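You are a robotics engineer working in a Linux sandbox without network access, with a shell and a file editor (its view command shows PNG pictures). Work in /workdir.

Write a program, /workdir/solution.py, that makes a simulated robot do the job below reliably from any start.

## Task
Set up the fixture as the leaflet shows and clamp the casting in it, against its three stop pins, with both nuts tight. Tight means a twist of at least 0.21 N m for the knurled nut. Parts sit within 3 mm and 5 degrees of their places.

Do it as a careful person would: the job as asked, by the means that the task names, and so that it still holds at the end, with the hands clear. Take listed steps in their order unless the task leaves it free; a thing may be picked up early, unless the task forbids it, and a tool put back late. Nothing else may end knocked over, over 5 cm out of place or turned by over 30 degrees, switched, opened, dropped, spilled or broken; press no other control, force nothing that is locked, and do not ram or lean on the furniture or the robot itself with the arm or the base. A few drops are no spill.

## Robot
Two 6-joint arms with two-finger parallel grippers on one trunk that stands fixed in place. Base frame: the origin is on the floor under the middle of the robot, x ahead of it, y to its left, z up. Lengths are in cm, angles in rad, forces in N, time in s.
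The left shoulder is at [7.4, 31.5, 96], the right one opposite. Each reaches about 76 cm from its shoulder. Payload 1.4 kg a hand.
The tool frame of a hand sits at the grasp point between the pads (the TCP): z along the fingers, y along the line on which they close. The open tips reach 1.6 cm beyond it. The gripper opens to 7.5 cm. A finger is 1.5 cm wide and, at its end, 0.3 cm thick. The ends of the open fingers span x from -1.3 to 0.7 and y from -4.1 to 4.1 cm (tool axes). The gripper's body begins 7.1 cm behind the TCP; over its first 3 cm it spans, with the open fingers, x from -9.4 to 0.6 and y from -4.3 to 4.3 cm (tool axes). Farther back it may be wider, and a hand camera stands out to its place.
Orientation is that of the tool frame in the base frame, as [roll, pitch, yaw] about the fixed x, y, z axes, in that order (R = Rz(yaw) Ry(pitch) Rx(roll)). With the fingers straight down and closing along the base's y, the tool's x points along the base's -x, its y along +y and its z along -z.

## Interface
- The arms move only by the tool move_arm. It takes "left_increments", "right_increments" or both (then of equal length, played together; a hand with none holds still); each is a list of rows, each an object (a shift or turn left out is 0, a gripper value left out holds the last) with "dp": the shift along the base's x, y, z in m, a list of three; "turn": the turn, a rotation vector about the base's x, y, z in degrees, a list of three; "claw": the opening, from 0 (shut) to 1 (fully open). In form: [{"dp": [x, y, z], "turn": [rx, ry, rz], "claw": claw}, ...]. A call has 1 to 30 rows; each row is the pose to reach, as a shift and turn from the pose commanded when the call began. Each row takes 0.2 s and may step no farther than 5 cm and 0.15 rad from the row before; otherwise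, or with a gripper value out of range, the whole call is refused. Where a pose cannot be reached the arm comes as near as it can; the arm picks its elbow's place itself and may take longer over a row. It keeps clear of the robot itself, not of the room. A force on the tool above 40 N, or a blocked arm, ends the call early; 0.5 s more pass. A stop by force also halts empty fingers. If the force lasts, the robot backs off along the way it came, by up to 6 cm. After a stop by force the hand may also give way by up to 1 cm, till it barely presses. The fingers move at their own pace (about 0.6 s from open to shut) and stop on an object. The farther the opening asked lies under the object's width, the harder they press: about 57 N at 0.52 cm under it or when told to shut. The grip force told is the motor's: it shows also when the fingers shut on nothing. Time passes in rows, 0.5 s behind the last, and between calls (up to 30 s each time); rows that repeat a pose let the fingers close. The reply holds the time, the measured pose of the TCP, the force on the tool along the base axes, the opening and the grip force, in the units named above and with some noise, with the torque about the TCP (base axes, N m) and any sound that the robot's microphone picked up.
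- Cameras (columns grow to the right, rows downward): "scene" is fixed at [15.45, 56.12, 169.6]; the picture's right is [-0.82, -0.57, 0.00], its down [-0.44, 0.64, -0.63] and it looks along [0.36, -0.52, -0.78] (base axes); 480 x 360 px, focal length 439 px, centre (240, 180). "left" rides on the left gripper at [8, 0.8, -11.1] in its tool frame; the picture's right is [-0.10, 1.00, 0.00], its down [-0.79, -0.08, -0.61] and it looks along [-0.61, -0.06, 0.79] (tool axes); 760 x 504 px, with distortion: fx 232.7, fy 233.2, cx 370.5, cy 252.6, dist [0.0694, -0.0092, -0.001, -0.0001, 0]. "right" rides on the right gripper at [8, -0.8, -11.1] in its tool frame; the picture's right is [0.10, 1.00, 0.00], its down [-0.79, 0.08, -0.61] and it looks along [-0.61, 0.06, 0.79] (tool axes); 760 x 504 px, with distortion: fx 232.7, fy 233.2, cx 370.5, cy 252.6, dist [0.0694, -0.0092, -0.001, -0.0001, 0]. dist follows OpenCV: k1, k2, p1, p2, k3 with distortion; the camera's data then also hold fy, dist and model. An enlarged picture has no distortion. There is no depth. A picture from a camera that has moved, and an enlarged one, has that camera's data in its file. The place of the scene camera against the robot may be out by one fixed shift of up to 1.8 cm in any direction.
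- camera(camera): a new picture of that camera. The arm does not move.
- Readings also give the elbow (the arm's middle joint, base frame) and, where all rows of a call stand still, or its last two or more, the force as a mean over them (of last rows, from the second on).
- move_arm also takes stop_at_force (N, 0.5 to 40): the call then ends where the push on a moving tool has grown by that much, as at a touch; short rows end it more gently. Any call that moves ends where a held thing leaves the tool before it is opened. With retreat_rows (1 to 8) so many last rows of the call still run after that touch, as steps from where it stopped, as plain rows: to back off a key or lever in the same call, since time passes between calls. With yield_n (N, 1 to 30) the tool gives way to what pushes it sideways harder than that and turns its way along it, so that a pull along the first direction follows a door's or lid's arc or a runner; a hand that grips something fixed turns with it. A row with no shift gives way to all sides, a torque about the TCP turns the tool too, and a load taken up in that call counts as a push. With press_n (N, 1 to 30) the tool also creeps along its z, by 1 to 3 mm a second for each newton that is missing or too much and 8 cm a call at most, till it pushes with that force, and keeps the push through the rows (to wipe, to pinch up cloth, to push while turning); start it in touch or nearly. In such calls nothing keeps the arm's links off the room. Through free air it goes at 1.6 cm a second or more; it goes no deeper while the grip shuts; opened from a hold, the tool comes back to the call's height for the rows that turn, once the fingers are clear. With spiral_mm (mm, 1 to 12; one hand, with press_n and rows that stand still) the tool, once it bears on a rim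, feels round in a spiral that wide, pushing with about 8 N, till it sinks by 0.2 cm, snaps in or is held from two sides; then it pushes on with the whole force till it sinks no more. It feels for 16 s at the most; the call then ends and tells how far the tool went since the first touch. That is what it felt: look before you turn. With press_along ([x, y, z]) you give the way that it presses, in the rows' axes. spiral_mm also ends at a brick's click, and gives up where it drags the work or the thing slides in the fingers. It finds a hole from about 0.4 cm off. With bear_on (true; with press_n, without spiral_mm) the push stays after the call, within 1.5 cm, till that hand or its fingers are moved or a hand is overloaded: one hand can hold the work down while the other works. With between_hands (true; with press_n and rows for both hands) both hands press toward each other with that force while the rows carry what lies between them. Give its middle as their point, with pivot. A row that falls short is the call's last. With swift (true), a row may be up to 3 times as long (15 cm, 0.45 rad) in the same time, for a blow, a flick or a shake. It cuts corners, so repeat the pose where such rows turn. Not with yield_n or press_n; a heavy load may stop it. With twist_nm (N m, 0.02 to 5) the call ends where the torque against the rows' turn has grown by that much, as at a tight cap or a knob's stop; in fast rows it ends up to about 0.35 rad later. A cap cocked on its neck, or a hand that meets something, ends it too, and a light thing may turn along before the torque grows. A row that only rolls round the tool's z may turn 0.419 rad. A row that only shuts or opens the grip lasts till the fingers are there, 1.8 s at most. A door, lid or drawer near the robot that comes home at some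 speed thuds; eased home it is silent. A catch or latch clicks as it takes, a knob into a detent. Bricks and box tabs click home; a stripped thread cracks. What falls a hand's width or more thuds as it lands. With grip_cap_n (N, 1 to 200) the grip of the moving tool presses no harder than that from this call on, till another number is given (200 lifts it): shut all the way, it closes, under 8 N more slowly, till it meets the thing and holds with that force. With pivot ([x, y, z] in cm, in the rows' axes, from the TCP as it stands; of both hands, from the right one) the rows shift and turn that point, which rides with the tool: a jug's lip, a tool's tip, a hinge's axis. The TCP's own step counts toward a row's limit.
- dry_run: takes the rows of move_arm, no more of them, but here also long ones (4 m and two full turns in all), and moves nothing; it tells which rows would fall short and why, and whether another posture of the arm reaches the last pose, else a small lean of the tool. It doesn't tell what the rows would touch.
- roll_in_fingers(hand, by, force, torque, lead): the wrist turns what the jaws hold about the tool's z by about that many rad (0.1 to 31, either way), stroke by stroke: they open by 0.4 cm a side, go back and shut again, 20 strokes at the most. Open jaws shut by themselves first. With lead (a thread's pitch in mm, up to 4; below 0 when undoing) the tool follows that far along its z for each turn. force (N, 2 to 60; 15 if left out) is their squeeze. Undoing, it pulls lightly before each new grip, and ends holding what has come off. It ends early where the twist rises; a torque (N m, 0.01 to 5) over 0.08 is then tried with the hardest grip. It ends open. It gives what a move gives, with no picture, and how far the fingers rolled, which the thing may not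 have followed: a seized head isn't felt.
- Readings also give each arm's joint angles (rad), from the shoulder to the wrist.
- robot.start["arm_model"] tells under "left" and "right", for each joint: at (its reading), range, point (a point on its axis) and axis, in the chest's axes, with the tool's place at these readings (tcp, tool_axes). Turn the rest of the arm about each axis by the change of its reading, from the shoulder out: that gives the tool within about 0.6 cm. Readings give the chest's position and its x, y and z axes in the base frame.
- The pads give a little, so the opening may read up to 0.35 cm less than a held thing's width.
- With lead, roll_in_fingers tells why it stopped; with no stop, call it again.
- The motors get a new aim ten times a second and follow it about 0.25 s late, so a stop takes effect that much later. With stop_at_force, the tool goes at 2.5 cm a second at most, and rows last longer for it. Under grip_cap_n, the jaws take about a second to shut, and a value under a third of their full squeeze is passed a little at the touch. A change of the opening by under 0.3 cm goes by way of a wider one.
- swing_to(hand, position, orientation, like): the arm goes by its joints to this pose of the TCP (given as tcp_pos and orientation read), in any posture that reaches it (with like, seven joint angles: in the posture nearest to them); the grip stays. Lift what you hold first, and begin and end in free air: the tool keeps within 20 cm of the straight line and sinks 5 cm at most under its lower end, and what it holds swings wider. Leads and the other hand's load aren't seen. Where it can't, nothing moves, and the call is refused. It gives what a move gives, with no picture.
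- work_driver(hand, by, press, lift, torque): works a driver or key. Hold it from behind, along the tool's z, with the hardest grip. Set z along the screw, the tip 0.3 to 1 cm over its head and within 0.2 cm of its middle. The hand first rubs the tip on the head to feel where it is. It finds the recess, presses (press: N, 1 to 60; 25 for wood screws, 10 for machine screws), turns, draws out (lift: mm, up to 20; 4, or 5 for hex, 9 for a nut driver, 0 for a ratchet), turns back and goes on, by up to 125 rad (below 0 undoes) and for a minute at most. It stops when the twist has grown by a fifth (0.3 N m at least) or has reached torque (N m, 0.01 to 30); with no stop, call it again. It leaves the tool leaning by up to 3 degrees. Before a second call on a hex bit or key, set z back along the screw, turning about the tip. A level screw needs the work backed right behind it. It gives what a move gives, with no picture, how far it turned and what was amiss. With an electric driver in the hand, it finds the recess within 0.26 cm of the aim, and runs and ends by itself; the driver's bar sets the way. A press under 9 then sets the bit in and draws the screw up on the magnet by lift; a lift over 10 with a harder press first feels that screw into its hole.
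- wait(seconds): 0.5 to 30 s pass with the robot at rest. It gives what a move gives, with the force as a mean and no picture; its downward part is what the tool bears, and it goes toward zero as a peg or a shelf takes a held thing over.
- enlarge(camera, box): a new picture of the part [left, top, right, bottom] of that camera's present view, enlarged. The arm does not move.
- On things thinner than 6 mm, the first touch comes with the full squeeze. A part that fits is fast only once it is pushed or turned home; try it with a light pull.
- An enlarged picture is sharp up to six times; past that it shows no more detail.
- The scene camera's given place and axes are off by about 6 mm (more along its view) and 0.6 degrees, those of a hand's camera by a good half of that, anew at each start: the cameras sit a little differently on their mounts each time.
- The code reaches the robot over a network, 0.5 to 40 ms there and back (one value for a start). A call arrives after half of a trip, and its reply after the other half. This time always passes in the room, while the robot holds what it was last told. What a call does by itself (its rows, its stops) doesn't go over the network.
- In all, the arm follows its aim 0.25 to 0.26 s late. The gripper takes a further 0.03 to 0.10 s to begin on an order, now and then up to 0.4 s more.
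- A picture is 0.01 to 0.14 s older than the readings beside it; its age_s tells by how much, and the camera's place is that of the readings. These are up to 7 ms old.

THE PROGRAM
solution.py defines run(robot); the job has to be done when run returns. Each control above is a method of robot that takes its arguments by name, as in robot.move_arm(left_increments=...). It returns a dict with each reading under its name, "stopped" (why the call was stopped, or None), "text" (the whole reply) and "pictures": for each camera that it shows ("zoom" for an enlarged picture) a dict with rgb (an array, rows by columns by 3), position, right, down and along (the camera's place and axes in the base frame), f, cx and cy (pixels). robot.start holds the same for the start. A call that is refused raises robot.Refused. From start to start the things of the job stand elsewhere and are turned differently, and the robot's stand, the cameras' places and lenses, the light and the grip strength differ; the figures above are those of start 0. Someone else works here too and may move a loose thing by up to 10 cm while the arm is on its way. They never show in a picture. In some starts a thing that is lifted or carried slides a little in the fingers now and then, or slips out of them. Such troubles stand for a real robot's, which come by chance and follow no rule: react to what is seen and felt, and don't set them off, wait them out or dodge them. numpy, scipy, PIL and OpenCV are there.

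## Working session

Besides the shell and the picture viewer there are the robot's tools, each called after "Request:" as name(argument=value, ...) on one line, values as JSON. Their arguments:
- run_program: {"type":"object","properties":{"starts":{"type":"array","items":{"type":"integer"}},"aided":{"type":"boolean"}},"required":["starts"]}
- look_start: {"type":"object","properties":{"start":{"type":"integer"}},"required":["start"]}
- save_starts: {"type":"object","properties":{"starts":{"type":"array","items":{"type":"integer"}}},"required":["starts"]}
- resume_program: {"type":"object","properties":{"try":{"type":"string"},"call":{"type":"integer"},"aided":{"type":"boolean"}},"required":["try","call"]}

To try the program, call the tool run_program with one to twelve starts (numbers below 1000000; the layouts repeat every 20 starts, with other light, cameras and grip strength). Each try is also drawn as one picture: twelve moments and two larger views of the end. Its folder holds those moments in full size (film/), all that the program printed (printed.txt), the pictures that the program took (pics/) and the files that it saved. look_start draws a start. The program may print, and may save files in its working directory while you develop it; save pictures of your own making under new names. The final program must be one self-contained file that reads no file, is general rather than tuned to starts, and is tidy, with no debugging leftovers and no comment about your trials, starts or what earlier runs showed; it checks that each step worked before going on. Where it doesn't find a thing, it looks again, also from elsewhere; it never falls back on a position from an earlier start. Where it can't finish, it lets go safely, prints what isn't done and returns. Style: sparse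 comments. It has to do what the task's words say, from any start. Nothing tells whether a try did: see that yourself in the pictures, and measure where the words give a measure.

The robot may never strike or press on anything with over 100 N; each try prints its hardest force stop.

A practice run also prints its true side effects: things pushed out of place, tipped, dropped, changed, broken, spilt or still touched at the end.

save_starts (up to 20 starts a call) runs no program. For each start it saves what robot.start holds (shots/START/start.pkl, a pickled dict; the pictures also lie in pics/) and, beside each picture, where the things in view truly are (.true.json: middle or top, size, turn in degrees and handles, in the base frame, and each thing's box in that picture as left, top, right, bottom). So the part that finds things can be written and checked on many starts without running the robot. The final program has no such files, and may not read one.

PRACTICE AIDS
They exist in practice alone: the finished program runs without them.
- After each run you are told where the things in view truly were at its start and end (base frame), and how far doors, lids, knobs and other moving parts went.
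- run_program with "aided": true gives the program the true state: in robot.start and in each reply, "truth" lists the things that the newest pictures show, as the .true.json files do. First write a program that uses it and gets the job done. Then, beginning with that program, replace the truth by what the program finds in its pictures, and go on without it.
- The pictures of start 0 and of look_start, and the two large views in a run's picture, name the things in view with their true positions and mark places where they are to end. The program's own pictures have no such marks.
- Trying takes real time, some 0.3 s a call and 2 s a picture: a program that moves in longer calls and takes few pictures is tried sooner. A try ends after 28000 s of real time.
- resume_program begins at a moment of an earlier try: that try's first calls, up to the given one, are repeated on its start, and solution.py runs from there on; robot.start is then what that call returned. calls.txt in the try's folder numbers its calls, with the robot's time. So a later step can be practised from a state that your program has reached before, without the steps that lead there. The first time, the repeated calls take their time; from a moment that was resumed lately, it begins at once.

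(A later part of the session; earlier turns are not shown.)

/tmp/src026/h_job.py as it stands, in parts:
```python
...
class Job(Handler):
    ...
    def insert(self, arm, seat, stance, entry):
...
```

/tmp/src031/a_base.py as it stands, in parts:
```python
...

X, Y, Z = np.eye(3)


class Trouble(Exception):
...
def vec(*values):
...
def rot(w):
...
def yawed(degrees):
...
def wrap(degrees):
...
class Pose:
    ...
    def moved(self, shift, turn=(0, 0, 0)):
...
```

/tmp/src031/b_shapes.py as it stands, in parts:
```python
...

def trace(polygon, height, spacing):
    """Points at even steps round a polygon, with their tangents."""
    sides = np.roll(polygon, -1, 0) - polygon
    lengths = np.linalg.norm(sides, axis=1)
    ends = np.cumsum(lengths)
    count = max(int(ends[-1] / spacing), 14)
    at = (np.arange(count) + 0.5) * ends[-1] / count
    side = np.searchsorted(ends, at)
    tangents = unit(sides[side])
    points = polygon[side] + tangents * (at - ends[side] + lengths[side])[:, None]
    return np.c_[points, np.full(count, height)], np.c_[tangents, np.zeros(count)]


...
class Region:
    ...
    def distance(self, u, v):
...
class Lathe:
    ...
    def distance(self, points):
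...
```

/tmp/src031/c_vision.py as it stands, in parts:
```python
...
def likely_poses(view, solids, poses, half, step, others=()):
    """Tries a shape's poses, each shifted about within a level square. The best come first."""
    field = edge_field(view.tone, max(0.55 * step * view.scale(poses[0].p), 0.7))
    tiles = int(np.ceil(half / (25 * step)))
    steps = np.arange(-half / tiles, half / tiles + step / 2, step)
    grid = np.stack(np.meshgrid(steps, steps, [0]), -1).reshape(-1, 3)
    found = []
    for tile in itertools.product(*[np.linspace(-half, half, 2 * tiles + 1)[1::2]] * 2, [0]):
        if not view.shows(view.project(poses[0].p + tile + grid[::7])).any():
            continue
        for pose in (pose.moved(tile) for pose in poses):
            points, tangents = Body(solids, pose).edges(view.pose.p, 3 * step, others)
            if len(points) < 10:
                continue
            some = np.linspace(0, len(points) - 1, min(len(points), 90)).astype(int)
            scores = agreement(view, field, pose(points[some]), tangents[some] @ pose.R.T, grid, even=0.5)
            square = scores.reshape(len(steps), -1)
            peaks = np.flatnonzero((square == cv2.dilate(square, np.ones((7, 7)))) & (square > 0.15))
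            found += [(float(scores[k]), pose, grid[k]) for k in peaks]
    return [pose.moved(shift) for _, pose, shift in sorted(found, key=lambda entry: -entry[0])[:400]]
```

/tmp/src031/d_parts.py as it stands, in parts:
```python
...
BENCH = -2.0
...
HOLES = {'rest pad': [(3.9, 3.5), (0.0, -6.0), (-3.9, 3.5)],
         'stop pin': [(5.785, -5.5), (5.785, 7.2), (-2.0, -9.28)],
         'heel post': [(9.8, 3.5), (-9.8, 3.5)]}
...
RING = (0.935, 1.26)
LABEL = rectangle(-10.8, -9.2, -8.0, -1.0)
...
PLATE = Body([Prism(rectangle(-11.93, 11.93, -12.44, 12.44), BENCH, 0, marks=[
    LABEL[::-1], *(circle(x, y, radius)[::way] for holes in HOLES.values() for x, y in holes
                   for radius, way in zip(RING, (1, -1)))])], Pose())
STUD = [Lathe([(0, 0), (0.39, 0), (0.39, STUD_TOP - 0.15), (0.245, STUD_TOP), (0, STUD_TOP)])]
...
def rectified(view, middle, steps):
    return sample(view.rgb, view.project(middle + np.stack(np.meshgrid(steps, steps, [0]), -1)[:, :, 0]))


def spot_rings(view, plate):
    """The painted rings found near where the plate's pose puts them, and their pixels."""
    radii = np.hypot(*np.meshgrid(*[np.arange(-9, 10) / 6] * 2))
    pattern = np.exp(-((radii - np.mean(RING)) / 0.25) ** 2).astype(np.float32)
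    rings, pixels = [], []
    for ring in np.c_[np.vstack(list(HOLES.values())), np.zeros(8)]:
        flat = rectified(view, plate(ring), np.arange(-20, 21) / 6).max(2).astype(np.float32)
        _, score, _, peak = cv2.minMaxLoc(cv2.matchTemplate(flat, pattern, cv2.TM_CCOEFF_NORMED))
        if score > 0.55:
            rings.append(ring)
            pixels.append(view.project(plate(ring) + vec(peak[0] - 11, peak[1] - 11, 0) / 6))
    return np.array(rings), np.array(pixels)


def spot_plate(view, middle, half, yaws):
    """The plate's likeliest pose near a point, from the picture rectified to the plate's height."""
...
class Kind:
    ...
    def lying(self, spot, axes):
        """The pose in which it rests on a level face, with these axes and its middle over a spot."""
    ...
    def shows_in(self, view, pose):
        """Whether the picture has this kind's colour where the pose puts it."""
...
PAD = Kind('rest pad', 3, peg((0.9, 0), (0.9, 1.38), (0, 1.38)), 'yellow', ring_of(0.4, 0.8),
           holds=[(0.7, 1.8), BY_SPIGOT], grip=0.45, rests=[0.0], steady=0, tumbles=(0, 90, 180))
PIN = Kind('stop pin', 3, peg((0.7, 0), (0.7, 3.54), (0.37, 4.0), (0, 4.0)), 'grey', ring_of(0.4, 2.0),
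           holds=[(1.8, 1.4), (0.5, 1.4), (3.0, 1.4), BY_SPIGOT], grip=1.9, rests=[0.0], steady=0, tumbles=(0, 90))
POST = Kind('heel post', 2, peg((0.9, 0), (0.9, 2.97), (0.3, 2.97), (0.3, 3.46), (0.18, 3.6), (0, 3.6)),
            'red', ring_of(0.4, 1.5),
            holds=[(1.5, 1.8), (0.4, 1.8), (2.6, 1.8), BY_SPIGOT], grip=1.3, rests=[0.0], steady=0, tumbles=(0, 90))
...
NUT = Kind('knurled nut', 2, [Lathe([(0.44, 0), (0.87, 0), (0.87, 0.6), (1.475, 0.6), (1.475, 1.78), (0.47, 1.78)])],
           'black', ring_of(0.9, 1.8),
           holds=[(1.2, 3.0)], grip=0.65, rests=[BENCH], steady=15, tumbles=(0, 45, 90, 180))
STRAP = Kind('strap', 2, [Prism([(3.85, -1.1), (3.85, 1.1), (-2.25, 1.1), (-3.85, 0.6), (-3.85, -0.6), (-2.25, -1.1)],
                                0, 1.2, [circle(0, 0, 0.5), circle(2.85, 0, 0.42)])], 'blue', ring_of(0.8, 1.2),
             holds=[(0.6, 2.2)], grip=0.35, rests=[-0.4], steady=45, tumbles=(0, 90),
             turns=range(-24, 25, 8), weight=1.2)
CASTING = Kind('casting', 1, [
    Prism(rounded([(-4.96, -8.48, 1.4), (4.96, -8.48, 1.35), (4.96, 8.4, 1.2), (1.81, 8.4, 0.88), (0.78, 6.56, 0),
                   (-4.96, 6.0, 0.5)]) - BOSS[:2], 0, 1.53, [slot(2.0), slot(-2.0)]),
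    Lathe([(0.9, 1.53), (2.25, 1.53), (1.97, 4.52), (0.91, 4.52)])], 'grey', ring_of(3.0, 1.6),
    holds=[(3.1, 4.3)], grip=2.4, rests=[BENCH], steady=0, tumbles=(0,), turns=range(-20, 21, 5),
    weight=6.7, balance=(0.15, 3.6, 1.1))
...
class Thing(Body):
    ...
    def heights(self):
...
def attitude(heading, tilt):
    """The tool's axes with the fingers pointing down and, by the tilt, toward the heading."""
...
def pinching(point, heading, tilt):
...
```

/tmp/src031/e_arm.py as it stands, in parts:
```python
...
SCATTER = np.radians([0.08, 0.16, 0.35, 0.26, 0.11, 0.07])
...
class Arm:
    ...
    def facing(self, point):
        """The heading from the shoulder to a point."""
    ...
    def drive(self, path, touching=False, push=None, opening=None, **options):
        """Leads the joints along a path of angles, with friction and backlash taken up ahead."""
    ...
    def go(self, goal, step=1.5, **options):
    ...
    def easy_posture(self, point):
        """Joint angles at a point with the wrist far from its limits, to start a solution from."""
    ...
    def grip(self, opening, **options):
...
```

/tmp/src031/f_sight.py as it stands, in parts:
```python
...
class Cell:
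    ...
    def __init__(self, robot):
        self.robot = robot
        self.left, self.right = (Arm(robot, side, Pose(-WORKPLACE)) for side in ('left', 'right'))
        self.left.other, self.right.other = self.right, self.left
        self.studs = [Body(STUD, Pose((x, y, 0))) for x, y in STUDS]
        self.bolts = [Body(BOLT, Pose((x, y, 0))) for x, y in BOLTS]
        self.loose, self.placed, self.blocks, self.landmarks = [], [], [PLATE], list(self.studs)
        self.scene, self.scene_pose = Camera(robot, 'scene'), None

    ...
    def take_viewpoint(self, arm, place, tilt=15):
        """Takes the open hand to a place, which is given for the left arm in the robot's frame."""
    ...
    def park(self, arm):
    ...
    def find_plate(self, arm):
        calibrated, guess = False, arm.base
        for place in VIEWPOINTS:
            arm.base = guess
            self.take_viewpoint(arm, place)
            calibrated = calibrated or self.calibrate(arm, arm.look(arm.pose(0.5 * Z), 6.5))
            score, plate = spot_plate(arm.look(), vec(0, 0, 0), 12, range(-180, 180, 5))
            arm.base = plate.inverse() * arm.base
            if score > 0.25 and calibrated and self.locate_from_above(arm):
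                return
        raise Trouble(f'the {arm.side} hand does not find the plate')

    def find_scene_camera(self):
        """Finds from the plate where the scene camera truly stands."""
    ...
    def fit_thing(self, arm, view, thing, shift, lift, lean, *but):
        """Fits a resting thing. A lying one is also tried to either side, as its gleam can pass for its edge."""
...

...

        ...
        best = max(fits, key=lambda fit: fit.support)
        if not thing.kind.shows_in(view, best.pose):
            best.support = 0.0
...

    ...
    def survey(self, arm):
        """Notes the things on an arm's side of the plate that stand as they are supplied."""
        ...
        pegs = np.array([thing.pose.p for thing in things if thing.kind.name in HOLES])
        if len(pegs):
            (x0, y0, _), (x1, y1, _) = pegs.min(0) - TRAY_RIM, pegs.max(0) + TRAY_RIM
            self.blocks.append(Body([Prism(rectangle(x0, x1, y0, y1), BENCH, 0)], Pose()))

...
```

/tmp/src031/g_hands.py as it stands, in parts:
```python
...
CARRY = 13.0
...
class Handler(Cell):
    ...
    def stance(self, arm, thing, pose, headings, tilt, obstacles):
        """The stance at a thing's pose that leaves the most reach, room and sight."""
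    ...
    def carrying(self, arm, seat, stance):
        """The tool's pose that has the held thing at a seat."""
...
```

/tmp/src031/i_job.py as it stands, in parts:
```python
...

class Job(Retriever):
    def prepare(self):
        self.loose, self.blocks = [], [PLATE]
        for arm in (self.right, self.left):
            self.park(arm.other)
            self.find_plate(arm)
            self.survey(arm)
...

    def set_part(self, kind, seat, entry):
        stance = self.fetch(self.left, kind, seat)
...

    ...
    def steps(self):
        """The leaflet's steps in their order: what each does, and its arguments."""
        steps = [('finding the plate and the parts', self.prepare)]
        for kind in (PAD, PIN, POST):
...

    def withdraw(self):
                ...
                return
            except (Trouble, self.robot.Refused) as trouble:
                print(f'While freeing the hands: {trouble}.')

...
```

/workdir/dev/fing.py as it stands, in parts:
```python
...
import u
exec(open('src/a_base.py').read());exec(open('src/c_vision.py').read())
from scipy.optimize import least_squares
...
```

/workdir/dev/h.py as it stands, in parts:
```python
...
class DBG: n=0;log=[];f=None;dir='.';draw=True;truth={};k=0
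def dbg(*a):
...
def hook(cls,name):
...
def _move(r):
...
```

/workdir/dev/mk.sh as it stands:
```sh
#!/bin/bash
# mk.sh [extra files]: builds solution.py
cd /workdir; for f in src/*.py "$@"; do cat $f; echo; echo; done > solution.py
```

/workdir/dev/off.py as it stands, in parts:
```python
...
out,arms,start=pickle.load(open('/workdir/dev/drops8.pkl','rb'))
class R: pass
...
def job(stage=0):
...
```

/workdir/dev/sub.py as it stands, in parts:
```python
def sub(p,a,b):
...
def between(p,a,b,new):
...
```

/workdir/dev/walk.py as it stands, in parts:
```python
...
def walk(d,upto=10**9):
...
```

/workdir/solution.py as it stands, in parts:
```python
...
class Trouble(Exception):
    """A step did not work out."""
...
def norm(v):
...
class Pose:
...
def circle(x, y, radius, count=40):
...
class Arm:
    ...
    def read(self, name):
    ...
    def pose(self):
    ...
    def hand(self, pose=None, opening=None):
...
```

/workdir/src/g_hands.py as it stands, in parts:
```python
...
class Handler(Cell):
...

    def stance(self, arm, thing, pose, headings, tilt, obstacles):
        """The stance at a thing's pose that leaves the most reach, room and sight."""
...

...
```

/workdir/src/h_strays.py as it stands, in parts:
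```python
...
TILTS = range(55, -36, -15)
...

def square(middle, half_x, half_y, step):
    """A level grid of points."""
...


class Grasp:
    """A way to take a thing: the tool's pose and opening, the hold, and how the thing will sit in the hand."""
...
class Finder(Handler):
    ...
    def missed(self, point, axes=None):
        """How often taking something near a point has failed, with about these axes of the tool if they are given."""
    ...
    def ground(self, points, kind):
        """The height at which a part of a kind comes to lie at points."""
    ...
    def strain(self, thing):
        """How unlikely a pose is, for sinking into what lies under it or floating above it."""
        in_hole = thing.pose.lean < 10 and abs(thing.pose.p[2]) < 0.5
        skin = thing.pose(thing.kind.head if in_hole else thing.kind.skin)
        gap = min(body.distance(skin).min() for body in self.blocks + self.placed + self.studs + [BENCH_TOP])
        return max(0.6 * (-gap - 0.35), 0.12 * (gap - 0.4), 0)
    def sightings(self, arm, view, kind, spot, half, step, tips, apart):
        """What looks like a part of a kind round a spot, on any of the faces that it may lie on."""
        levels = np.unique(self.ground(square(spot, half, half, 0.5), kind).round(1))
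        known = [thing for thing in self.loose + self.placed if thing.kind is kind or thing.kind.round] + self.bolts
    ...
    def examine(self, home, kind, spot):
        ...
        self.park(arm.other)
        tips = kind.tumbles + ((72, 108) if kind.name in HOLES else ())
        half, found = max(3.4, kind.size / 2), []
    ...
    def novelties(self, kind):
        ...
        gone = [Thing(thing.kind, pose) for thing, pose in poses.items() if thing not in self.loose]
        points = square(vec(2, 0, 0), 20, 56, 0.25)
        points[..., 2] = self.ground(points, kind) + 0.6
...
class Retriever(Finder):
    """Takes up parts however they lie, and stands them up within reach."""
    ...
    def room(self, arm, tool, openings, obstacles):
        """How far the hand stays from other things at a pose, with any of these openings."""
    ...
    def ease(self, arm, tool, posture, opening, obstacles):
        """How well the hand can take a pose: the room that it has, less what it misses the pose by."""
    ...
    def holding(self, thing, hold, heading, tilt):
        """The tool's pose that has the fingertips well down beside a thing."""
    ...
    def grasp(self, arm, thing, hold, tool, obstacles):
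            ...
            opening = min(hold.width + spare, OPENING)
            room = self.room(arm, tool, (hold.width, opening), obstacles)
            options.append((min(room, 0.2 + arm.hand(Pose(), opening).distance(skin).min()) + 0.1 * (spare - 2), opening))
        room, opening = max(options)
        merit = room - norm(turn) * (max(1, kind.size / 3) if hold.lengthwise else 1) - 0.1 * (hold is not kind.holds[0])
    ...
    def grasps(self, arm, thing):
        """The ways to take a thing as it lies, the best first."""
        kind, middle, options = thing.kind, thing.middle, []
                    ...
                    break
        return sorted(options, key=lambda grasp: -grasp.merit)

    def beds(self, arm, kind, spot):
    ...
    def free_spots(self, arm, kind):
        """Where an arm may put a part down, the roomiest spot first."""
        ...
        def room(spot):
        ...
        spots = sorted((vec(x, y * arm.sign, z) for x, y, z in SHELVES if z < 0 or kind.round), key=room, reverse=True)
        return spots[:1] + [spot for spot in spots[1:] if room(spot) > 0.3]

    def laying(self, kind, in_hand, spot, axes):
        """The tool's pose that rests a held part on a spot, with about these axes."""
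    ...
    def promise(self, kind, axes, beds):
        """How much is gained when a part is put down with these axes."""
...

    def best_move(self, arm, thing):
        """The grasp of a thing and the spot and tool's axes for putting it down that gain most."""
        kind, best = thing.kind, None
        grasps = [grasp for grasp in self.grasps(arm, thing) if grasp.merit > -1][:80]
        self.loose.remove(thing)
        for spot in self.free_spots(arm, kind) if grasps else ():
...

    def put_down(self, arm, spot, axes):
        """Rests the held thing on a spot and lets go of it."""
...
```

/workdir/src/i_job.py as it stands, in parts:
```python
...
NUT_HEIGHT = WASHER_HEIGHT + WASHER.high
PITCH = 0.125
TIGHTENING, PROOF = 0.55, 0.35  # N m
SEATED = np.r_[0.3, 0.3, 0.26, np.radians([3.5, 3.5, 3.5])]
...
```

View /tmp/m.png

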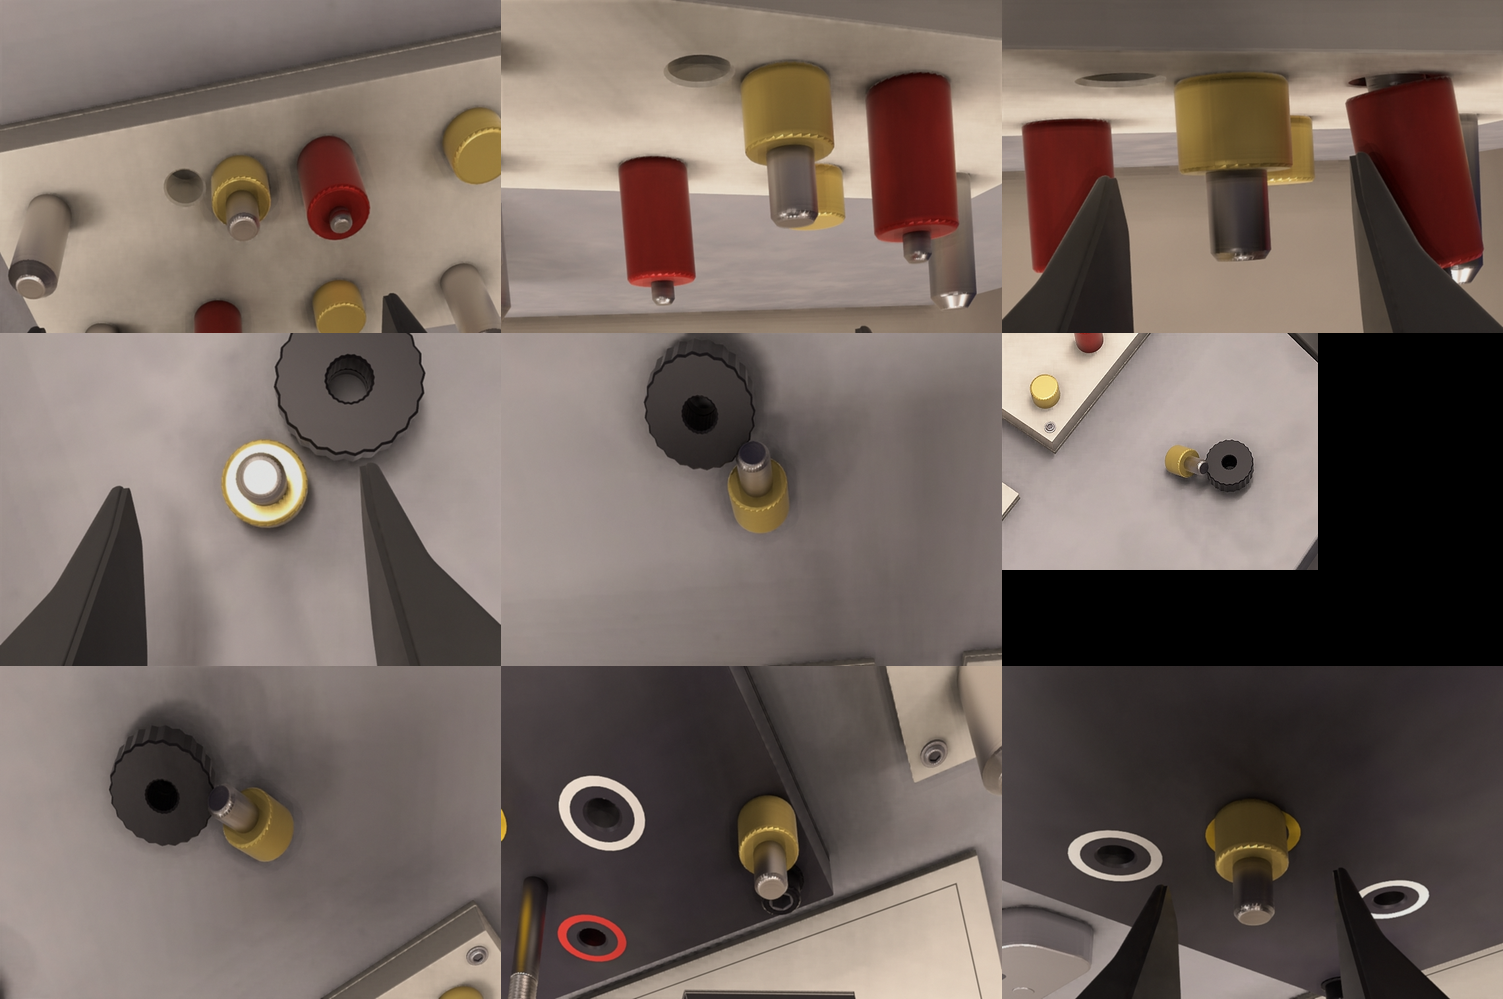

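```bash
cd /workdir; cat > /tmp/e.py <<'E'
exec(open('/workdir/dev/sub.py').read())
h='src/h_strays.py';f='src/f_sight.py';j='src/i_job.py'
sub(h,"""        in_hole = thing.pose.lean < 10 and abs(thing.pose.p[2]) < 0.5
        skin = thing.pose(thing.kind.head if in_hole else thing.kind.skin)
""","""        if thing.kind.name in HOLES and thing.pose.lean < 10 and abs(thing.pose.p[2]) < 0.5:
            return 0.0 if np.linalg.norm(self.holes - thing.pose.p, axis=1).min() < 0.8 else 0.25
        skin = thing.pose(thing.kind.skin)
""")
sub(h,"(72, 108)","(72, 108, 130)")
sub(h,"if room(spot) > 0.3]","if room(spot) > 1.0]")
sub(h,'''"""The ways to take a thing as it lies, the best first."""''','''"""The best grasps of a thing as it lies, two for each way that it can sit in the hand."""''')
sub(h,"""        return sorted(options, key=lambda grasp: -grasp.merit)
""","""        groups = {}
        for grasp in sorted(options, key=lambda grasp: -grasp.merit):
            axes = grasp.in_hand.R[:, 2:] if kind.round else grasp.in_hand.R
            groups.setdefault((grasp.hold, *(5 * axes).round().flat), []).append(grasp)
        return [grasp for group in groups.values() for grasp in group[:2] if grasp.merit > -1][:90]
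""")
sub(h,"""        kind, best = thing.kind, None
        grasps = [grasp for grasp in self.grasps(arm, thing) if grasp.merit > -1][:80]
""","""        kind, grasps, best = thing.kind, self.grasps(arm, thing), None
""")
sub(f,"if not thing.kind.shows_in(view, best.pose):","if best.support < 0.75 and not thing.kind.shows_in(view, best.pose):")
sub(f,"        self.scene, self.scene_pose =","        self.holes = RINGS\n        self.scene, self.scene_pose =")
sub(f,"        if len(pegs):\n","        if len(pegs):\n            self.holes = np.vstack([RINGS, pegs])\n")
sub('src/d_parts.py',"PAINT =","RINGS = np.array([(x, y, 0) for holes in HOLES.values() for x, y in holes])\nPAINT =")
sub('src/d_parts.py',"for ring in np.c_[np.vstack(list(HOLES.values())), np.zeros(8)]:","for ring in RINGS:")
sub('src/d_parts.py',"""    LABEL[::-1], *(circle(x, y, radius)[::way] for holes in HOLES.values() for x, y in holes
                   for radius, way in zip(RING, (1, -1)))])], Pose())""","""    LABEL[::-1], *(circle(x, y, radius)[::way] for x, y, _ in RINGS for radius, way in zip(RING, (1, -1)))])], Pose())""")
sub(f,"""            arm.base = guess
            self.take_viewpoint(arm, place)
""","""            self.take_viewpoint(arm, place)
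""")
sub(f,"""                return
        raise Trouble(f'the {arm.side} hand does not""","""                return
            arm.base = guess
        raise Trouble(f'the {arm.side} hand does not""")
between(j,"    def prepare(self):","    def set_part","""    def prepare(self, arm):
        self.park(arm.other)
        self.find_plate(arm)
        self.survey(arm)
        if arm is self.left:
            self.park(arm)
            self.find_scene_camera()

""")
sub(j,"steps = [('finding the plate and the parts', self.prepare)]","steps = [(f'finding the parts on the {arm.side}', self.prepare, arm) for arm in (self.right, self.left)]")
sub(j,"""            except (Trouble, self.robot.Refused) as trouble:
                print(f'While""","""            except self.faults as trouble:
                print(f'While""")
sub(j,"except (Trouble, self.robot.Refused) as trouble:","except self.faults as trouble:")
sub(j,"class Job(Retriever):\n","""class Job(Retriever):
    def __init__(self, robot):
        super().__init__(robot)
        self.faults = Trouble, robot.Refused, ValueError, cv2.error

""")
E
python3 /tmp/e.py; awk 'length>120{print FILENAME":"FNR": "$0}' src/*.py; dev/mk.sh; python3 - <<'E'
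import ast,re,collections
s=open('/workdir/solution.py').read();t=ast.parse(s)
words=collections.Counter(re.findall(r'\w+',s))
for n in ast.walk(t):
    names=[]
    if isinstance(n,(ast.FunctionDef,ast.ClassDef)): names=[n.name]
    if isinstance(n,ast.Name) and isinstance(n.ctx,ast.Store): names=[n.id]
    if isinstance(n,ast.Attribute) and isinstance(n.ctx,ast.Store): names=[n.attr]
    for x in names:
        if words[x]<2: print('unused',x,n.lineno)
for fn in ast.walk(t):
    if isinstance(fn,ast.FunctionDef):
        loads={n.id for n in ast.walk(fn) if isinstance(n,ast.Name) and isinstance(n.ctx,ast.Load)}
        for a in fn.args.args:
            if a.arg not in loads and a.arg not in('self','_'): print('arg',fn.name,a.arg)
        for n in ast.walk(fn):
            if isinstance(n,ast.Name) and isinstance(n.ctx,ast.Store) and n.id not in loads and n.id!='_': print('local',fn.name,n.id)
attrs_l={n.attr for n in ast.walk(t) if isinstance(n,ast.Attribute) and isinstance(n.ctx,ast.Load)}
print({n.attr for n in ast.walk(t) if isinstance(n,ast.Attribute) and isinstance(n.ctx,ast.Store)}-attrs_l)
E
```

```text
src/e_arm.py:243:             slid = (np.abs(way) == 1) & ((np.abs(self.motors - start) > 0.5 * SCATTER) | (np.abs(path[-1] - self.angles) > SCATTER))
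src/e_arm.py:291:         for angles in np.linspace(path[-1], over, 2 + int(max(np.abs(over - path[-1]) * vec(16, 16, 12, 10, 10, 10))))[1:]:
src/f_sight.py:78:             rings, pixels = spot_rings(view, spot_plate(view, vec(0, 0, 0), 6, range(-9, 10, 3))[1] if search else Pose())
src/f_sight.py:89:         for slack, search, margin in ((0, False, -1), (0.6, False, 0.06), (0, True, 0.15), (1.5, False, 0.15), (0, True, 0.15)):
src/f_sight.py:170:                     or not kind.shows_in(view, pose) or any(body.hides(beyond, view.pose.p, 0.45)[0] for body in known)):
src/g_hands.py:55:             plans.append([self.stance(arm, thing, pose, headings, tilt, obstacles) for pose, headings, obstacles in ends])
src/g_hands.py:147:             arm.go(self.carrying(arm, seat.moved((0.1 if lift < entry - 0.5 else lift - 0.15) * Z), stance), 0.6, push=push)
src/h_strays.py:13:     return middle + np.stack(np.meshgrid(np.arange(-half_x, half_x, step), np.arange(-half_y, half_y, step), [0]), -1)[:, :, 0]
src/h_strays.py:20:         self.merit, self.room, self.tool, self.opening, self.hold, self.in_hand = merit, room, tool, opening, hold, in_hand
src/h_strays.py:41:                 heights = np.maximum(heights, np.where(slab.region.distance(x, y) < 0, body.pose.p[2] + slab.high, BENCH))
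src/h_strays.py:186:             options.append((min(room, 0.2 + arm.hand(Pose(), opening).distance(skin).min()) + 0.1 * (spare - 2), opening))
src/h_strays.py:188:         merit = room - norm(turn) * (max(1, kind.size / 3) if hold.lengthwise else 1) - 0.1 * (hold is not kind.holds[0])
src/h_strays.py:208:             holds = [hold for hold in kind.holds if norm(kind.straightening(axes.T @ thing.pose.R, hold.lengthwise)) < 0.55]
src/h_strays.py:218:                 grasp = self.grasp(arm, thing, hold, self.holding(thing, hold, heading, tilt).moved(shift * aside), obstacles)
src/h_strays.py:276:             for heading, tilt, lean in itertools.product(range(0, 360, 15), TILTS, (0, -40, 40) if kind is STRAP else (0,)):
src/h_strays.py:279:                 moves += [(self.promise(kind, axes @ grasp.in_hand.R, beds) + 2.7 * min(grasp.merit, 0.45) + 0.2 * grasp.merit - cost,
src/h_strays.py:284:                 if self.ease(arm, self.laying(kind, grasp.in_hand, spot, axes), posture, grasp.opening, obstacles) > 0.3:
src/h_strays.py:337:             handy = thing.pose.lean < 12 and (kind.round or abs(thing.pose.yaw) < 45) and self.missed(thing.middle) % 3 < 2
src/i_job.py:79:                     if miss > 0.05 or arm.hand(pinching(low, heading, tilt), NUT.width + 1.6).distance(obstacles).min() < 0.5:
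unused __call__ 75
unused __mul__ 78
arg edges eye
set()
```

```bash
cd /workdir; cat > /tmp/e.py <<'E'
exec(open('/workdir/dev/sub.py').read())
h='src/h_strays.py';f='src/f_sight.py';j='src/i_job.py';e='src/e_arm.py';g='src/g_hands.py';b='src/b_shapes.py';c='src/c_vision.py';d='src/d_parts.py'
sub(e,"""            slid = (np.abs(way) == 1) & ((np.abs(self.motors - start) > 0.5 * SCATTER) | (np.abs(path[-1] - self.angles) > SCATTER))
""","""            moved, short = np.abs(self.motors - start) > 0.5 * SCATTER, np.abs(path[-1] - self.angles) > SCATTER
            slid = (np.abs(way) == 1) & (moved | short)
""")
sub(e,"""        for angles in np.linspace(path[-1], over, 2 + int(max(np.abs(over - path[-1]) * vec(16, 16, 12, 10, 10, 10))))[1:]:
""","""        count = 2 + int(max(np.abs(over - path[-1]) * vec(16, 16, 12, 10, 10, 10)))
        for angles in np.linspace(path[-1], over, count)[1:]:
""")
sub(f,"""            rings, pixels = spot_rings(view, spot_plate(view, vec(0, 0, 0), 6, range(-9, 10, 3))[1] if search else Pose())
""","""            plate = spot_plate(view, ORIGIN, 6, range(-9, 10, 3))[1] if search else Pose()
            rings, pixels = spot_rings(view, plate)
""")
sub(f,"""        for slack, search, margin in ((0, False, -1), (0.6, False, 0.06), (0, True, 0.15), (1.5, False, 0.15), (0, True, 0.15)):
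""","""        for slack, search, margin in ((0, False, -1), (0.6, False, 0.06), (0, True, 0.15),
                                      (1.5, False, 0.15), (0, True, 0.15)):
""")
sub(f,"""                    or not kind.shows_in(view, pose) or any(body""","""                    or not kind.shows_in(view, pose)
                    or any(body""")
s=open('/workdir/'+f).read().replace('vec(0, 0, 0)','ORIGIN');open('/workdir/'+f,'w').write(s)
sub('src/a_base.py',"X, Y, Z = np.eye(3)\n","X, Y, Z = np.eye(3)\nORIGIN = np.zeros(3)\n")
sub(g,"""            plans.append([self.stance(arm, thing, pose, headings, tilt, obstacles) for pose, headings, obstacles in ends])
""","""            plans.append([self.stance(arm, thing, *end, tilt) for end in ends])
""")
sub(g,"def stance(self, arm, thing, pose, headings, tilt, obstacles):","def stance(self, arm, thing, pose, headings, obstacles, tilt):")
sub(g,"""            arm.go(self.carrying(arm, seat.moved((0.1 if lift < entry - 0.5 else lift - 0.15) * Z), stance), 0.6, push=push)
""","""            goal = seat.moved((0.1 if lift < entry - 0.5 else lift - 0.15) * Z)
            arm.go(self.carrying(arm, goal, stance), 0.6, push=push)
""")
between(h,"def square(","class Grasp","")
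sub(b,"def trace(","""def grid(xs, ys):
    \"\"\"A level grid of points, by rows.\"\"\"
    return np.stack(np.meshgrid(xs, ys, [0]), -1)[:, :, 0]


def trace(""")
sub(h,"self.ground(square(spot, half, half, 0.5), kind)","self.ground(spot + grid(*[np.arange(-half, half, 0.5)] * 2), kind)")
sub(h,"square(vec(2, 0, 0), 20, 56, 0.25)","grid(np.arange(-18, 22, 0.25), np.arange(-56, 56, 0.25))")
sub(d,"middle + np.stack(np.meshgrid(steps, steps, [0]), -1)[:, :, 0]","middle + grid(steps, steps)")
sub(c,"    grid = np.stack(np.meshgrid(steps, steps, [0]), -1).reshape(-1, 3)\n    found = []\n","    shifts, found = grid(steps, steps).reshape(-1, 3), []\n")
sub(c,"tile + grid[::7]","tile + shifts[::7]");sub(c,"pose.R.T, grid, even","pose.R.T, shifts, even");sub(c,"pose, grid[k])","pose, shifts[k])")
sub(h,"""        self.merit, self.room, self.tool, self.opening, self.hold, self.in_hand = merit, room, tool, opening, hold, in_hand
""","""        self.merit, self.room = merit, room
        self.tool, self.opening, self.hold, self.in_hand = tool, opening, hold, in_hand
""")
sub(h,"""                heights = np.maximum(heights, np.where(slab.region.distance(x, y) < 0, body.pose.p[2] + slab.high, BENCH))
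""","""                over = slab.region.distance(x, y) < 0
                heights[over] = np.maximum(heights[over], body.pose.p[2] + slab.high)
""")
sub(h,"""            room = self.room(arm, tool, (hold.width, opening), obstacles)
            options.append((min(room, 0.2 + arm.hand(Pose(), opening).distance(skin).min()) + 0.1 * (spare - 2), opening))
""","""            room = min(self.room(arm, tool, (hold.width, opening), obstacles),
                       0.2 + arm.hand(Pose(), opening).distance(skin).min())
            options.append((room + 0.1 * (spare - 2), opening))
""")
sub(h,"""        merit = room - norm(turn) * (max(1, kind.size / 3) if hold.lengthwise else 1) - 0.1 * (hold is not kind.holds[0])
""","""        lever = max(1, kind.size / 3) if hold.lengthwise else 1
        merit = room - lever * norm(turn) - 0.1 * (hold is not kind.holds[0])
""")
sub(h,"""            holds = [hold for hold in kind.holds if norm(""","""            holds = [hold for hold in kind.holds
                     if norm(""")
sub(h,"""                grasp = self.grasp(arm, thing, hold, self.holding(thing, hold, heading, tilt).moved(shift * aside), obstacles)
""","""                tool = self.holding(thing, hold, heading, tilt).moved(shift * aside)
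                grasp = self.grasp(arm, thing, hold, tool, obstacles)
""")
between(h,"    def best_move(","    def put_down",'''    def moves(self, arm, kind, grasps, spot):
        """The merits of grasps with the tool's axes for putting a part down on a spot, the best first."""
        beds, moves = self.beds(arm, kind, spot) if kind.round else None, []
        leans = (0, -40, 40) if kind is STRAP else (0,)
        for heading, tilt, lean in itertools.product(range(0, 360, 15), TILTS, leans):
            axes, swing = attitude(heading, tilt) @ rot(X * np.radians(lean)), abs(wrap(heading - arm.facing(spot)))
            cost = (swing + abs(tilt - 25) + abs(lean)) / 600
            for grasp in grasps if swing < 125 else ():
                safety = 2.7 * min(grasp.merit, 0.45) + 0.2 * grasp.merit
                moves.append((self.promise(kind, axes @ grasp.in_hand.R, beds) + safety - cost, grasp, axes))
        return sorted(moves, key=lambda move: -move[0])[:400]

    def best_move(self, arm, thing):
        """The grasp of a thing and the spot and tool's axes for putting it down that gain most."""
        kind, grasps, best = thing.kind, self.grasps(arm, thing), None
        self.loose.remove(thing)
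        for spot in self.free_spots(arm, kind) if grasps else ():
            posture, obstacles = arm.easy_posture(spot), self.obstacles(spot)
            for merit, grasp, axes in self.moves(arm, kind, grasps, spot):
                if best and merit <= best[0]:
                    break
                tool = self.laying(kind, grasp.in_hand, spot, axes)
                if self.ease(arm, tool, posture, grasp.opening, obstacles) > 0.3:
                    best = merit, grasp, spot, axes
        self.loose.insert(0, thing)
        return best and best[1:]

''')
sub(h,"""            handy = thing.pose.lean < 12 and (kind.round or abs(thing.pose.yaw) < 45) and self.missed(thing.middle) % 3 < 2
""","""            upright = thing.pose.lean < 12 and (kind.round or abs(thing.pose.yaw) < 45)
            handy = upright and self.missed(thing.middle) % 3 < 2
""")
sub(j,"""                    if miss > 0.05 or arm.hand(pinching(low, heading, tilt), NUT.width + 1.6).distance(obstacles).min() < 0.5:
""","""                    hand = arm.hand(pinching(low, heading, tilt), NUT_CLEAR)
                    if miss > 0.05 or hand.distance(obstacles).min() < 0.5:
""")
s=open('/workdir/'+j).read().replace('NUT.width + 1.6','NUT_CLEAR').replace("PITCH = 0.125\n","NUT_CLEAR = NUT.width + 1.6\nPITCH = 0.125\n");open('/workdir/'+j,'w').write(s)
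E
python3 /tmp/e.py; awk 'length>120{print FILENAME":"FNR": "$0}' src/*.py; dev/mk.sh; grep -n "square(" src/*; grep -n "ORIGIN" src/*; cat dev/off.py | head -40; cat dev/replay.py | head -40
```

```text
src/a_base.py:16:ORIGIN = np.zeros(3)
src/f_sight.py:78:            plate = spot_plate(view, ORIGIN, 6, range(-9, 10, 3))[1] if search else Pose()
src/f_sight.py:111:        return self.locate(arm, arm.look(ORIGIN, 20))
src/f_sight.py:123:            score, plate = spot_plate(arm.look(), ORIGIN, 12, range(-180, 180, 5))
src/f_sight.py:133:        view = self.scene.view(self.scene_pose, ORIGIN, 24)
src/f_sight.py:134:        plate = Body(PLATE.solids, Pose(spot_plate(view, ORIGIN, 5, [0])[1].p))
import os
exec(open('/workdir/dev/lib.py').read())
exec(open('/workdir/dev/h.py').read());DBG.dir='/tmp';DBG.draw=False
out,arms,start=pickle.load(open('/workdir/dev/drops8.pkl','rb'))
class R: pass
R.start=start
def job(stage=0):
    c=Job(R)
    for a in (c.left,c.right): a.base=Pose(arms[a.side][2],arms[a.side][3])
    c.blocks.append(Body([Prism(rectangle(-1.05,8.97,16,34.1),BENCH,0)],Pose()))
    pegs=[(PAD,1,18.3),(PAD,1,22.8),(PAD,1,27.3),(PIN,1,31.8),(PIN,7,18.3),(PIN,7,22.8),(POST,7,27.3),(POST,7,31.8)]
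    seats=[(k,*h) for k in (PAD,PIN,POST) for h in HOLES[k.name]]
    for i,(p,s) in enumerate(zip(pegs,seats)):
        if i<stage: c.placed.append(Thing(s[0],Pose((*s[1:],0))))
        elif i>stage: c.loose.append(Thing(p[0],Pose((*p[1:],0))))
    if stage>8: c.placed.append(Thing(CASTING,CASTING_SEAT))
    c.loose+=[Thing(NUT,Pose((-8,20,BENCH))),Thing(NUT,Pose((-12,28,BENCH))),Thing(WASHER,Pose((1.4,39.5,-.2))),Thing(WASHER,Pose((6.6,39.5,-.2)))]
    return c
# replay.py run_dir [solution]: feeds recorded replies to the current solution
import sys,pickle,glob,os,shutil,numpy as np
from PIL import Image
d=sys.argv[1];start,log=pickle.load(open(d+'/log.pkl','rb'))
PICS=sorted((f for f in glob.glob(d+'/pics/*.png') if '/000_' not in f),key=lambda f:int(os.path.basename(f).split('_')[0]))
PICS=PICS[len(PICS)-sum(len(l[2].get('pictures') or ()) for l in log):]
class End(BaseException): pass
class R:
    Refused=type('Refused',(Exception,),{})
    def __init__(s): s.start=start;s.i=0
    def __getattr__(s,name):
        def call(**k):
            if name=='swing_to' and (s.i>=len(log) or log[s.i][0]!=name): raise s.Refused
            if name=='move_arm' and os.environ.get('SKIP') and s.i<len(log) and log[s.i][0]!=name: return s.last
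            if name in('camera','enlarge'):
                while s.i<len(log) and log[s.i][0]=='move_arm' and os.environ.get('SKIP'): s.i+=1
            if s.i>=len(log) or log[s.i][0]!=name: print('replay ends at',s.i,name);raise End
            r=dict(log[s.i][2]);s.i+=1
            if r.get('pictures'): r['pictures']={c:dict(p,rgb=np.array(Image.open(PICS.pop(0)).convert('RGB'))) for c,p in r['pictures'].items()}
            if name=='move_arm': s.last=r
            return r
        return call
g={};exec(compile(open('/workdir/solution.py').read(),'solution.py','exec'),g)
shutil.rmtree('/tmp/rp',ignore_errors=True);os.makedirs('/tmp/rp');g['DBG'].dir='/tmp/rp'
try: g['run'](R())
except End: pass
if os.environ.get('KEEP'):
    pickle.dump({n:(v.pose.p,v.pose.R) for n,(v,a) in g['DBG'].views.items()}|{a.side:(a.mount.p,a.mount.R) for v,a in g['DBG'].views.values()},open(d+'/views.pkl','wb'))
```

```bash
cd /workdir; cat > /tmp/t1.py <<'E'
exec(open('/workdir/dev/off.py').read())
for kind,spot,axes,stage in [(PAD,vec(-8.5,30,-2),rot(X*np.pi),1),(PAD,vec(3,-6,0),rot(X*np.pi),1),(PIN,vec(-7,7,0),yawed(160)@rot(X*np.pi/2),4),(POST,vec(12,22,-2),yawed(20)@rot(X*np.pi/2),7),(STRAP,vec(-8,-3,0),yawed(20)@rot(X*np.pi/2),9),(NUT,vec(-5,12,0),rot(X*np.pi),9)]:
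    c=job(stage);t=Thing(kind,kind.lying(spot,axes));c.loose.insert(0,t);t0=time.time();n=len(c.grasps(c.left,t));t1=time.time()
    r=Retriever.best_move(c,c.left,t);print(kind.name,n,round(t1-t0,1),round(time.time()-t1,1),_move(r),c.strain(t))
E
python3 /tmp/t1.py
cat > dev/x13.py <<'E'
DBG.dropped=set();DBG.rng=None
@hook(Handler,'bring')
def _(f,c,arm,seat,stance,lift):
    key=(arm.held.kind.name,tuple(seat.p))
    if arm.held.kind is CASTING and key not in DBG.dropped:
        DBG.dropped.add(key)
        route=arm.route(c.carrying(arm,seat.moved(7*Z),stance),CARRY)
        arm.drive(route[:int(len(route)*(.45 if c.robot.start['left_tcp_pos'][0]>25 else .95))+1])
        dbg('DROP',arm.held.kind.name,(arm.pose*arm.in_hand).p)
        arm.grip(arm.width+1);arm.grip(0)
    return f(c,arm,seat,stance,lift)
@hook(Job,'persist')
def _(f,c,name,*a):
    if time.time()-DBG.t0>2200: return False
    return f(c,name,*a)
E
dev/mk.sh dev/h.py dev/x13.py; python3 dev/replay.py runs/032_start6 2>&1 | tail -3; head -c 1500 /tmp/rp/dbg.txt
```

```text
replay ends at 33 enlarge
000 STEP finding the parts on the right 0.0 0.03
002   travel l [ 0.01  0.09 -0.30 -0.01  0.33  0.11] elb 2.03 fr [-0.08  0.07  0.05 -0.05 -0.04 -0.07] [ 0.21  0.74  0.50  0.47  0.34  0.38]
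004   travel r [-0.14 -0.06 -0.39 -0.19  0.48  0.08] elb 1.53 fr [ 0.00  0.05  0.07 -0.05  0.04 -0.05] [ 0.28  0.76  0.51  0.46  0.34  0.36]
005  cal r True 0.96 136 [ 0.52 -0.18 -0.82  0.13  0.16 -0.05]
007   travel r [ 0.06 -0.14  0.09 -2.57  4.08 -0.34] elb 0.74 fr [-0.06  0.24 -0.06  0.07  0.04 -0.10] [ 0.23  0.91  0.61  0.38  0.34  0.32]
008  reg r True 0.91/473 [ 1.59 -2.04 -1.35 -1.59  5.17 -0.50]
009   travel r [ 0.38 -0.08  0.30  0.29 -0.83 -0.08] elb 1.55 fr [-0.14  0.25 -0.14  0.07 -0.05 -0.15] [ 0.29  0.91  0.55  0.38  0.40  0.35]
010  reg r True 0.89/725 [ 0.24  0.24 -0.13  0.29 -0.13 -0.17]
011  survey 4.0 casting [ -1.97 -29.85  -2.04] lean1 yaw2; strap [  4.84 -36.77  -0.42] lean0 yaw-1; strap [  4.51 -43.69  -0.42] lean0 yaw9
011 STEP finding the parts on the left 16.6 6.11
012   travel r [ 0.41  0.01 -0.03 -0.21 -0.75 -0.45] elb 2.03 fr [-0.07  0.32 -0.12 -0.10  0.04 -0.08] [ 0.33  0.87  0.56  0.27  0.35  0.32]
013   travel l [ 0.12 -0.16  0.39 -0.16 -0.43  0.21] elb 1.55 fr [-0.01  0.02 -0.03 -0.00 -0.05  0.00] [ 0.15  0.70  0.56  0.43  0.35  0.34]
014  cal l True 0.94 119 [-0.14 -0.28  0.26 -0.11 -0.03  0.06]
016   travel l [-0.28  0.06  0.09  0.18  0.02 -0.08] elb 1.07 fr [ 0.04 -0.15  0.06 -0.01 -0.00  0.02] [ 0.19  0.60  0.50  0.43  0.38  0.35]
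017  reg l True 0.15/6Traceback (most recent call last):
  File "/tmp/t1.py", line 3, in <module>
    c=job(stage);t=Thing(kind,kind.lying(spot,axes));c.loose.insert(0,t);t0=time.time();n=len(c.grasps(c.left,t));t1=time.time()
  File "<string>", line 8, in job
  File "/workdir/src/i_job.py", line 17, in __init__
    self.faults = Trouble, robot.Refused, ValueError, cv2.error
                           ^^^^^^^^^^^^^
AttributeError: type object 'R' has no attribute 'Refused'
```

```bash
cd /workdir; sed -i 's/^class R: pass/class R: Refused=KeyError/' dev/off.py; python3 /tmp/t1.py; cp -r src /tmp/src033
```

```text
rest pad 28 7.3 12.2 grasp 0.60 h75 t-35 l0 o3.8 at0.7 len0 -> [-8.00 38.00 -2.00] h15 t55 l0 => lean 90 dir 15 yaw -75 0
rest pad 10 3.8 9.2 grasp 0.35 h0 t55 l0 o3.0 at-0.8 len0 -> [-8.00 30.00 -2.00] h75 t-35 l0 => lean 90 dir -105 yaw -105 0
stop pin 74 6.9 10.0 grasp 0.60 h70 t-35 l0 o3.4 at1.8 len0 -> [-8.00 38.00 -2.00] h15 t55 l0 => lean 0 dir -165 yaw 105 0
heel post 14 4.0 5.7 grasp 0.02 h-55 t37 l0 o3.8 at2.6 len0 -> [-7.00  8.50  0.00] h75 t40 l0 => lean 87 dir 75 yaw 165 0
strap 19 2.2 2.6 grasp 0.47 h-160 t-35 l0 o3.2 at0.6 len1 -> [-9.00 -6.00  0.00] h-142 t17 l39 => lean 51 dir -52 yaw 3 0.11409599999999613
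knurled nut 14 5.4 10.2 grasp 0.60 h-45 t55 l0 o5.0 at1.2 len0 -> [-8.00 34.00 -2.00] h-75 t-35 l0 => lean 90 dir 105 yaw 15 0
```

Request:
run_program(starts=[8,7])

```text
start 8: the program ran to its end; ended at 1387 s after 555 calls; force stops 0; side effects: none; picture: runs/033_start8/film.png
truly, at the start (base frame, cm): rest pad middle [53.3, 31.7, 76.0], turned -90.0 degrees; rest pad middle [53.3, 22.7, 76.0], turned -90.0 degrees; rest pad middle [58.7, 27.2, 76.0], turned -90.0 degrees; stop pin middle [58.7, 31.7, 77.3], turned -90.0 degrees; stop pin middle [58.8, 18.3, 77.3], turned -90.0 degrees; stop pin middle [53.3, 18.3, 77.3], turned -90.0 degrees; heel post middle [53.3, 27.2, 77.1], turned -90.0 degrees; heel post middle [58.7, 22.8, 77.1], turned -90.0 degrees; master casting middle [48.1, -25.2, 76.3], turned -84.0 degrees; strap clamp middle [55.2, -38.6, 76.2], turned -89.0 degrees; thick washer middle [53.4, 39.5, 76.1], turned -90.0 degrees; strap clamp middle [56.1, -44.1, 76.2], turned -82.0 degrees; thick washer middle [58.6, 39.5, 76.1], turned -90.0 degrees; knurled nut middle [37.8, 17.1, 74.9], turned -109.0 degrees; knurled nut middle [47.6, 18.4, 74.9], turned -96.0 degrees
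truly, at the end (base frame, cm): rest pad middle [52.0, -6.0, 76.0], turned -131.0 degrees; rest pad middle [55.9, 3.5, 76.0], turned -79.0 degrees; rest pad middle [48.1, 3.5, 76.0], turned -104.0 degrees; stop pin middle [50.0, -9.2, 77.3], turned -134.0 degrees; stop pin middle [57.8, 7.2, 77.3], turned -88.0 degrees; stop pin middle [57.8, -5.5, 77.3], turned -96.0 degrees; heel post middle [61.8, 3.5, 77.1], turned -101.0 degrees; heel post middle [42.2, 3.5, 77.1], turned -88.0 degrees; master casting middle [49.9, -15.5, 79.8], turned -90.0 degrees; strap clamp middle [55.2, -38.6, 76.2], turned -89.0 degrees; thick washer middle [53.4, 39.5, 76.1], turned -90.0 degrees; strap clamp middle [56.1, -44.1, 76.2], turned -82.0 degrees; thick washer middle [58.6, 39.5, 76.1], turned -90.0 degrees; knurled nut middle [37.8, 17.1, 74.9], turned -109.0 degrees; knurled nut middle [47.6, 18.4, 74.9], turned -96.0 degrees
casting: the casting has slipped in the fingers.
casting: no casting is found.
casting: no casting is found.
casting: no casting is found.
Not done: casting, far strap, near strap, far washer, near washer, far knurled nut, near knurled nut.

start 7: the program ran to its end; ended at 1816 s after 685 calls; force stops 0; side effects: none; picture: runs/033_start7/film.png
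truly, at the start (base frame, cm): rest pad middle [53.3, 31.7, 76.0], turned -90.0 degrees; rest pad middle [53.3, 22.7, 76.0], turned -90.0 degrees; rest pad middle [58.7, 27.2, 76.0], turned -90.0 degrees; stop pin middle [58.7, 31.7, 77.3], turned -90.0 degrees; stop pin middle [58.8, 18.3, 77.3], turned -90.0 degrees; stop pin middle [53.3, 18.3, 77.3], turned -90.0 degrees; heel post middle [53.3, 27.2, 77.1], turned -90.0 degrees; heel post middle [58.7, 22.8, 77.1], turned -90.0 degrees; master casting middle [54.9, -23.4, 76.3], turned -88.0 degrees; strap clamp middle [56.4, -37.1, 76.2], turned -94.0 degrees; thick washer middle [53.4, 39.5, 76.1], turned -90.0 degrees; strap clamp middle [55.3, -41.5, 76.2], turned -89.0 degrees; thick washer middle [58.6, 39.5, 76.1], turned -90.0 degrees; knurled nut middle [41.9, 30.2, 74.9], turned -101.0 degrees; knurled nut middle [44.9, 24.0, 74.9], turned -57.0 degrees
truly, at the end (base frame, cm): rest pad middle [52.0, -6.0, 76.0], turned -131.0 degrees; rest pad middle [55.9, 3.5, 76.0], turned -79.0 degrees; rest pad middle [48.1, 3.5, 76.0], turned -103.0 degrees; stop pin middle [50.0, -9.3, 77.3], turned -134.0 degrees; stop pin middle [57.8, 7.2, 77.3], turned -85.0 degrees; stop pin middle [57.8, -5.5, 77.3], turned -96.0 degrees; heel post middle [61.8, 3.5, 77.1], turned -103.0 degrees; heel post middle [42.2, 3.5, 77.1], turned -102.0 degrees; master casting middle [50.3, 0.0, 79.7], turned -98.0 degrees; strap clamp middle [56.4, -37.1, 76.2], turned -94.0 degrees; thick washer middle [53.4, 39.5, 76.1], turned -90.0 degrees; strap clamp middle [55.3, -41.5, 76.2], turned -89.0 degrees; thick washer middle [58.6, 39.5, 76.1], turned -90.0 degrees; knurled nut middle [41.9, 30.2, 74.9], turned -101.0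 degrees; knurled nut middle [44.9, 24.0, 74.9], turned -57.0 degrees
casting: the casting has slipped in the fingers.
casting: no casting is found.
casting: no casting is found.
casting: no casting is found.
Not done: casting, far strap, near strap, far washer, near washer, far knurled nut, near knurled nut.
```

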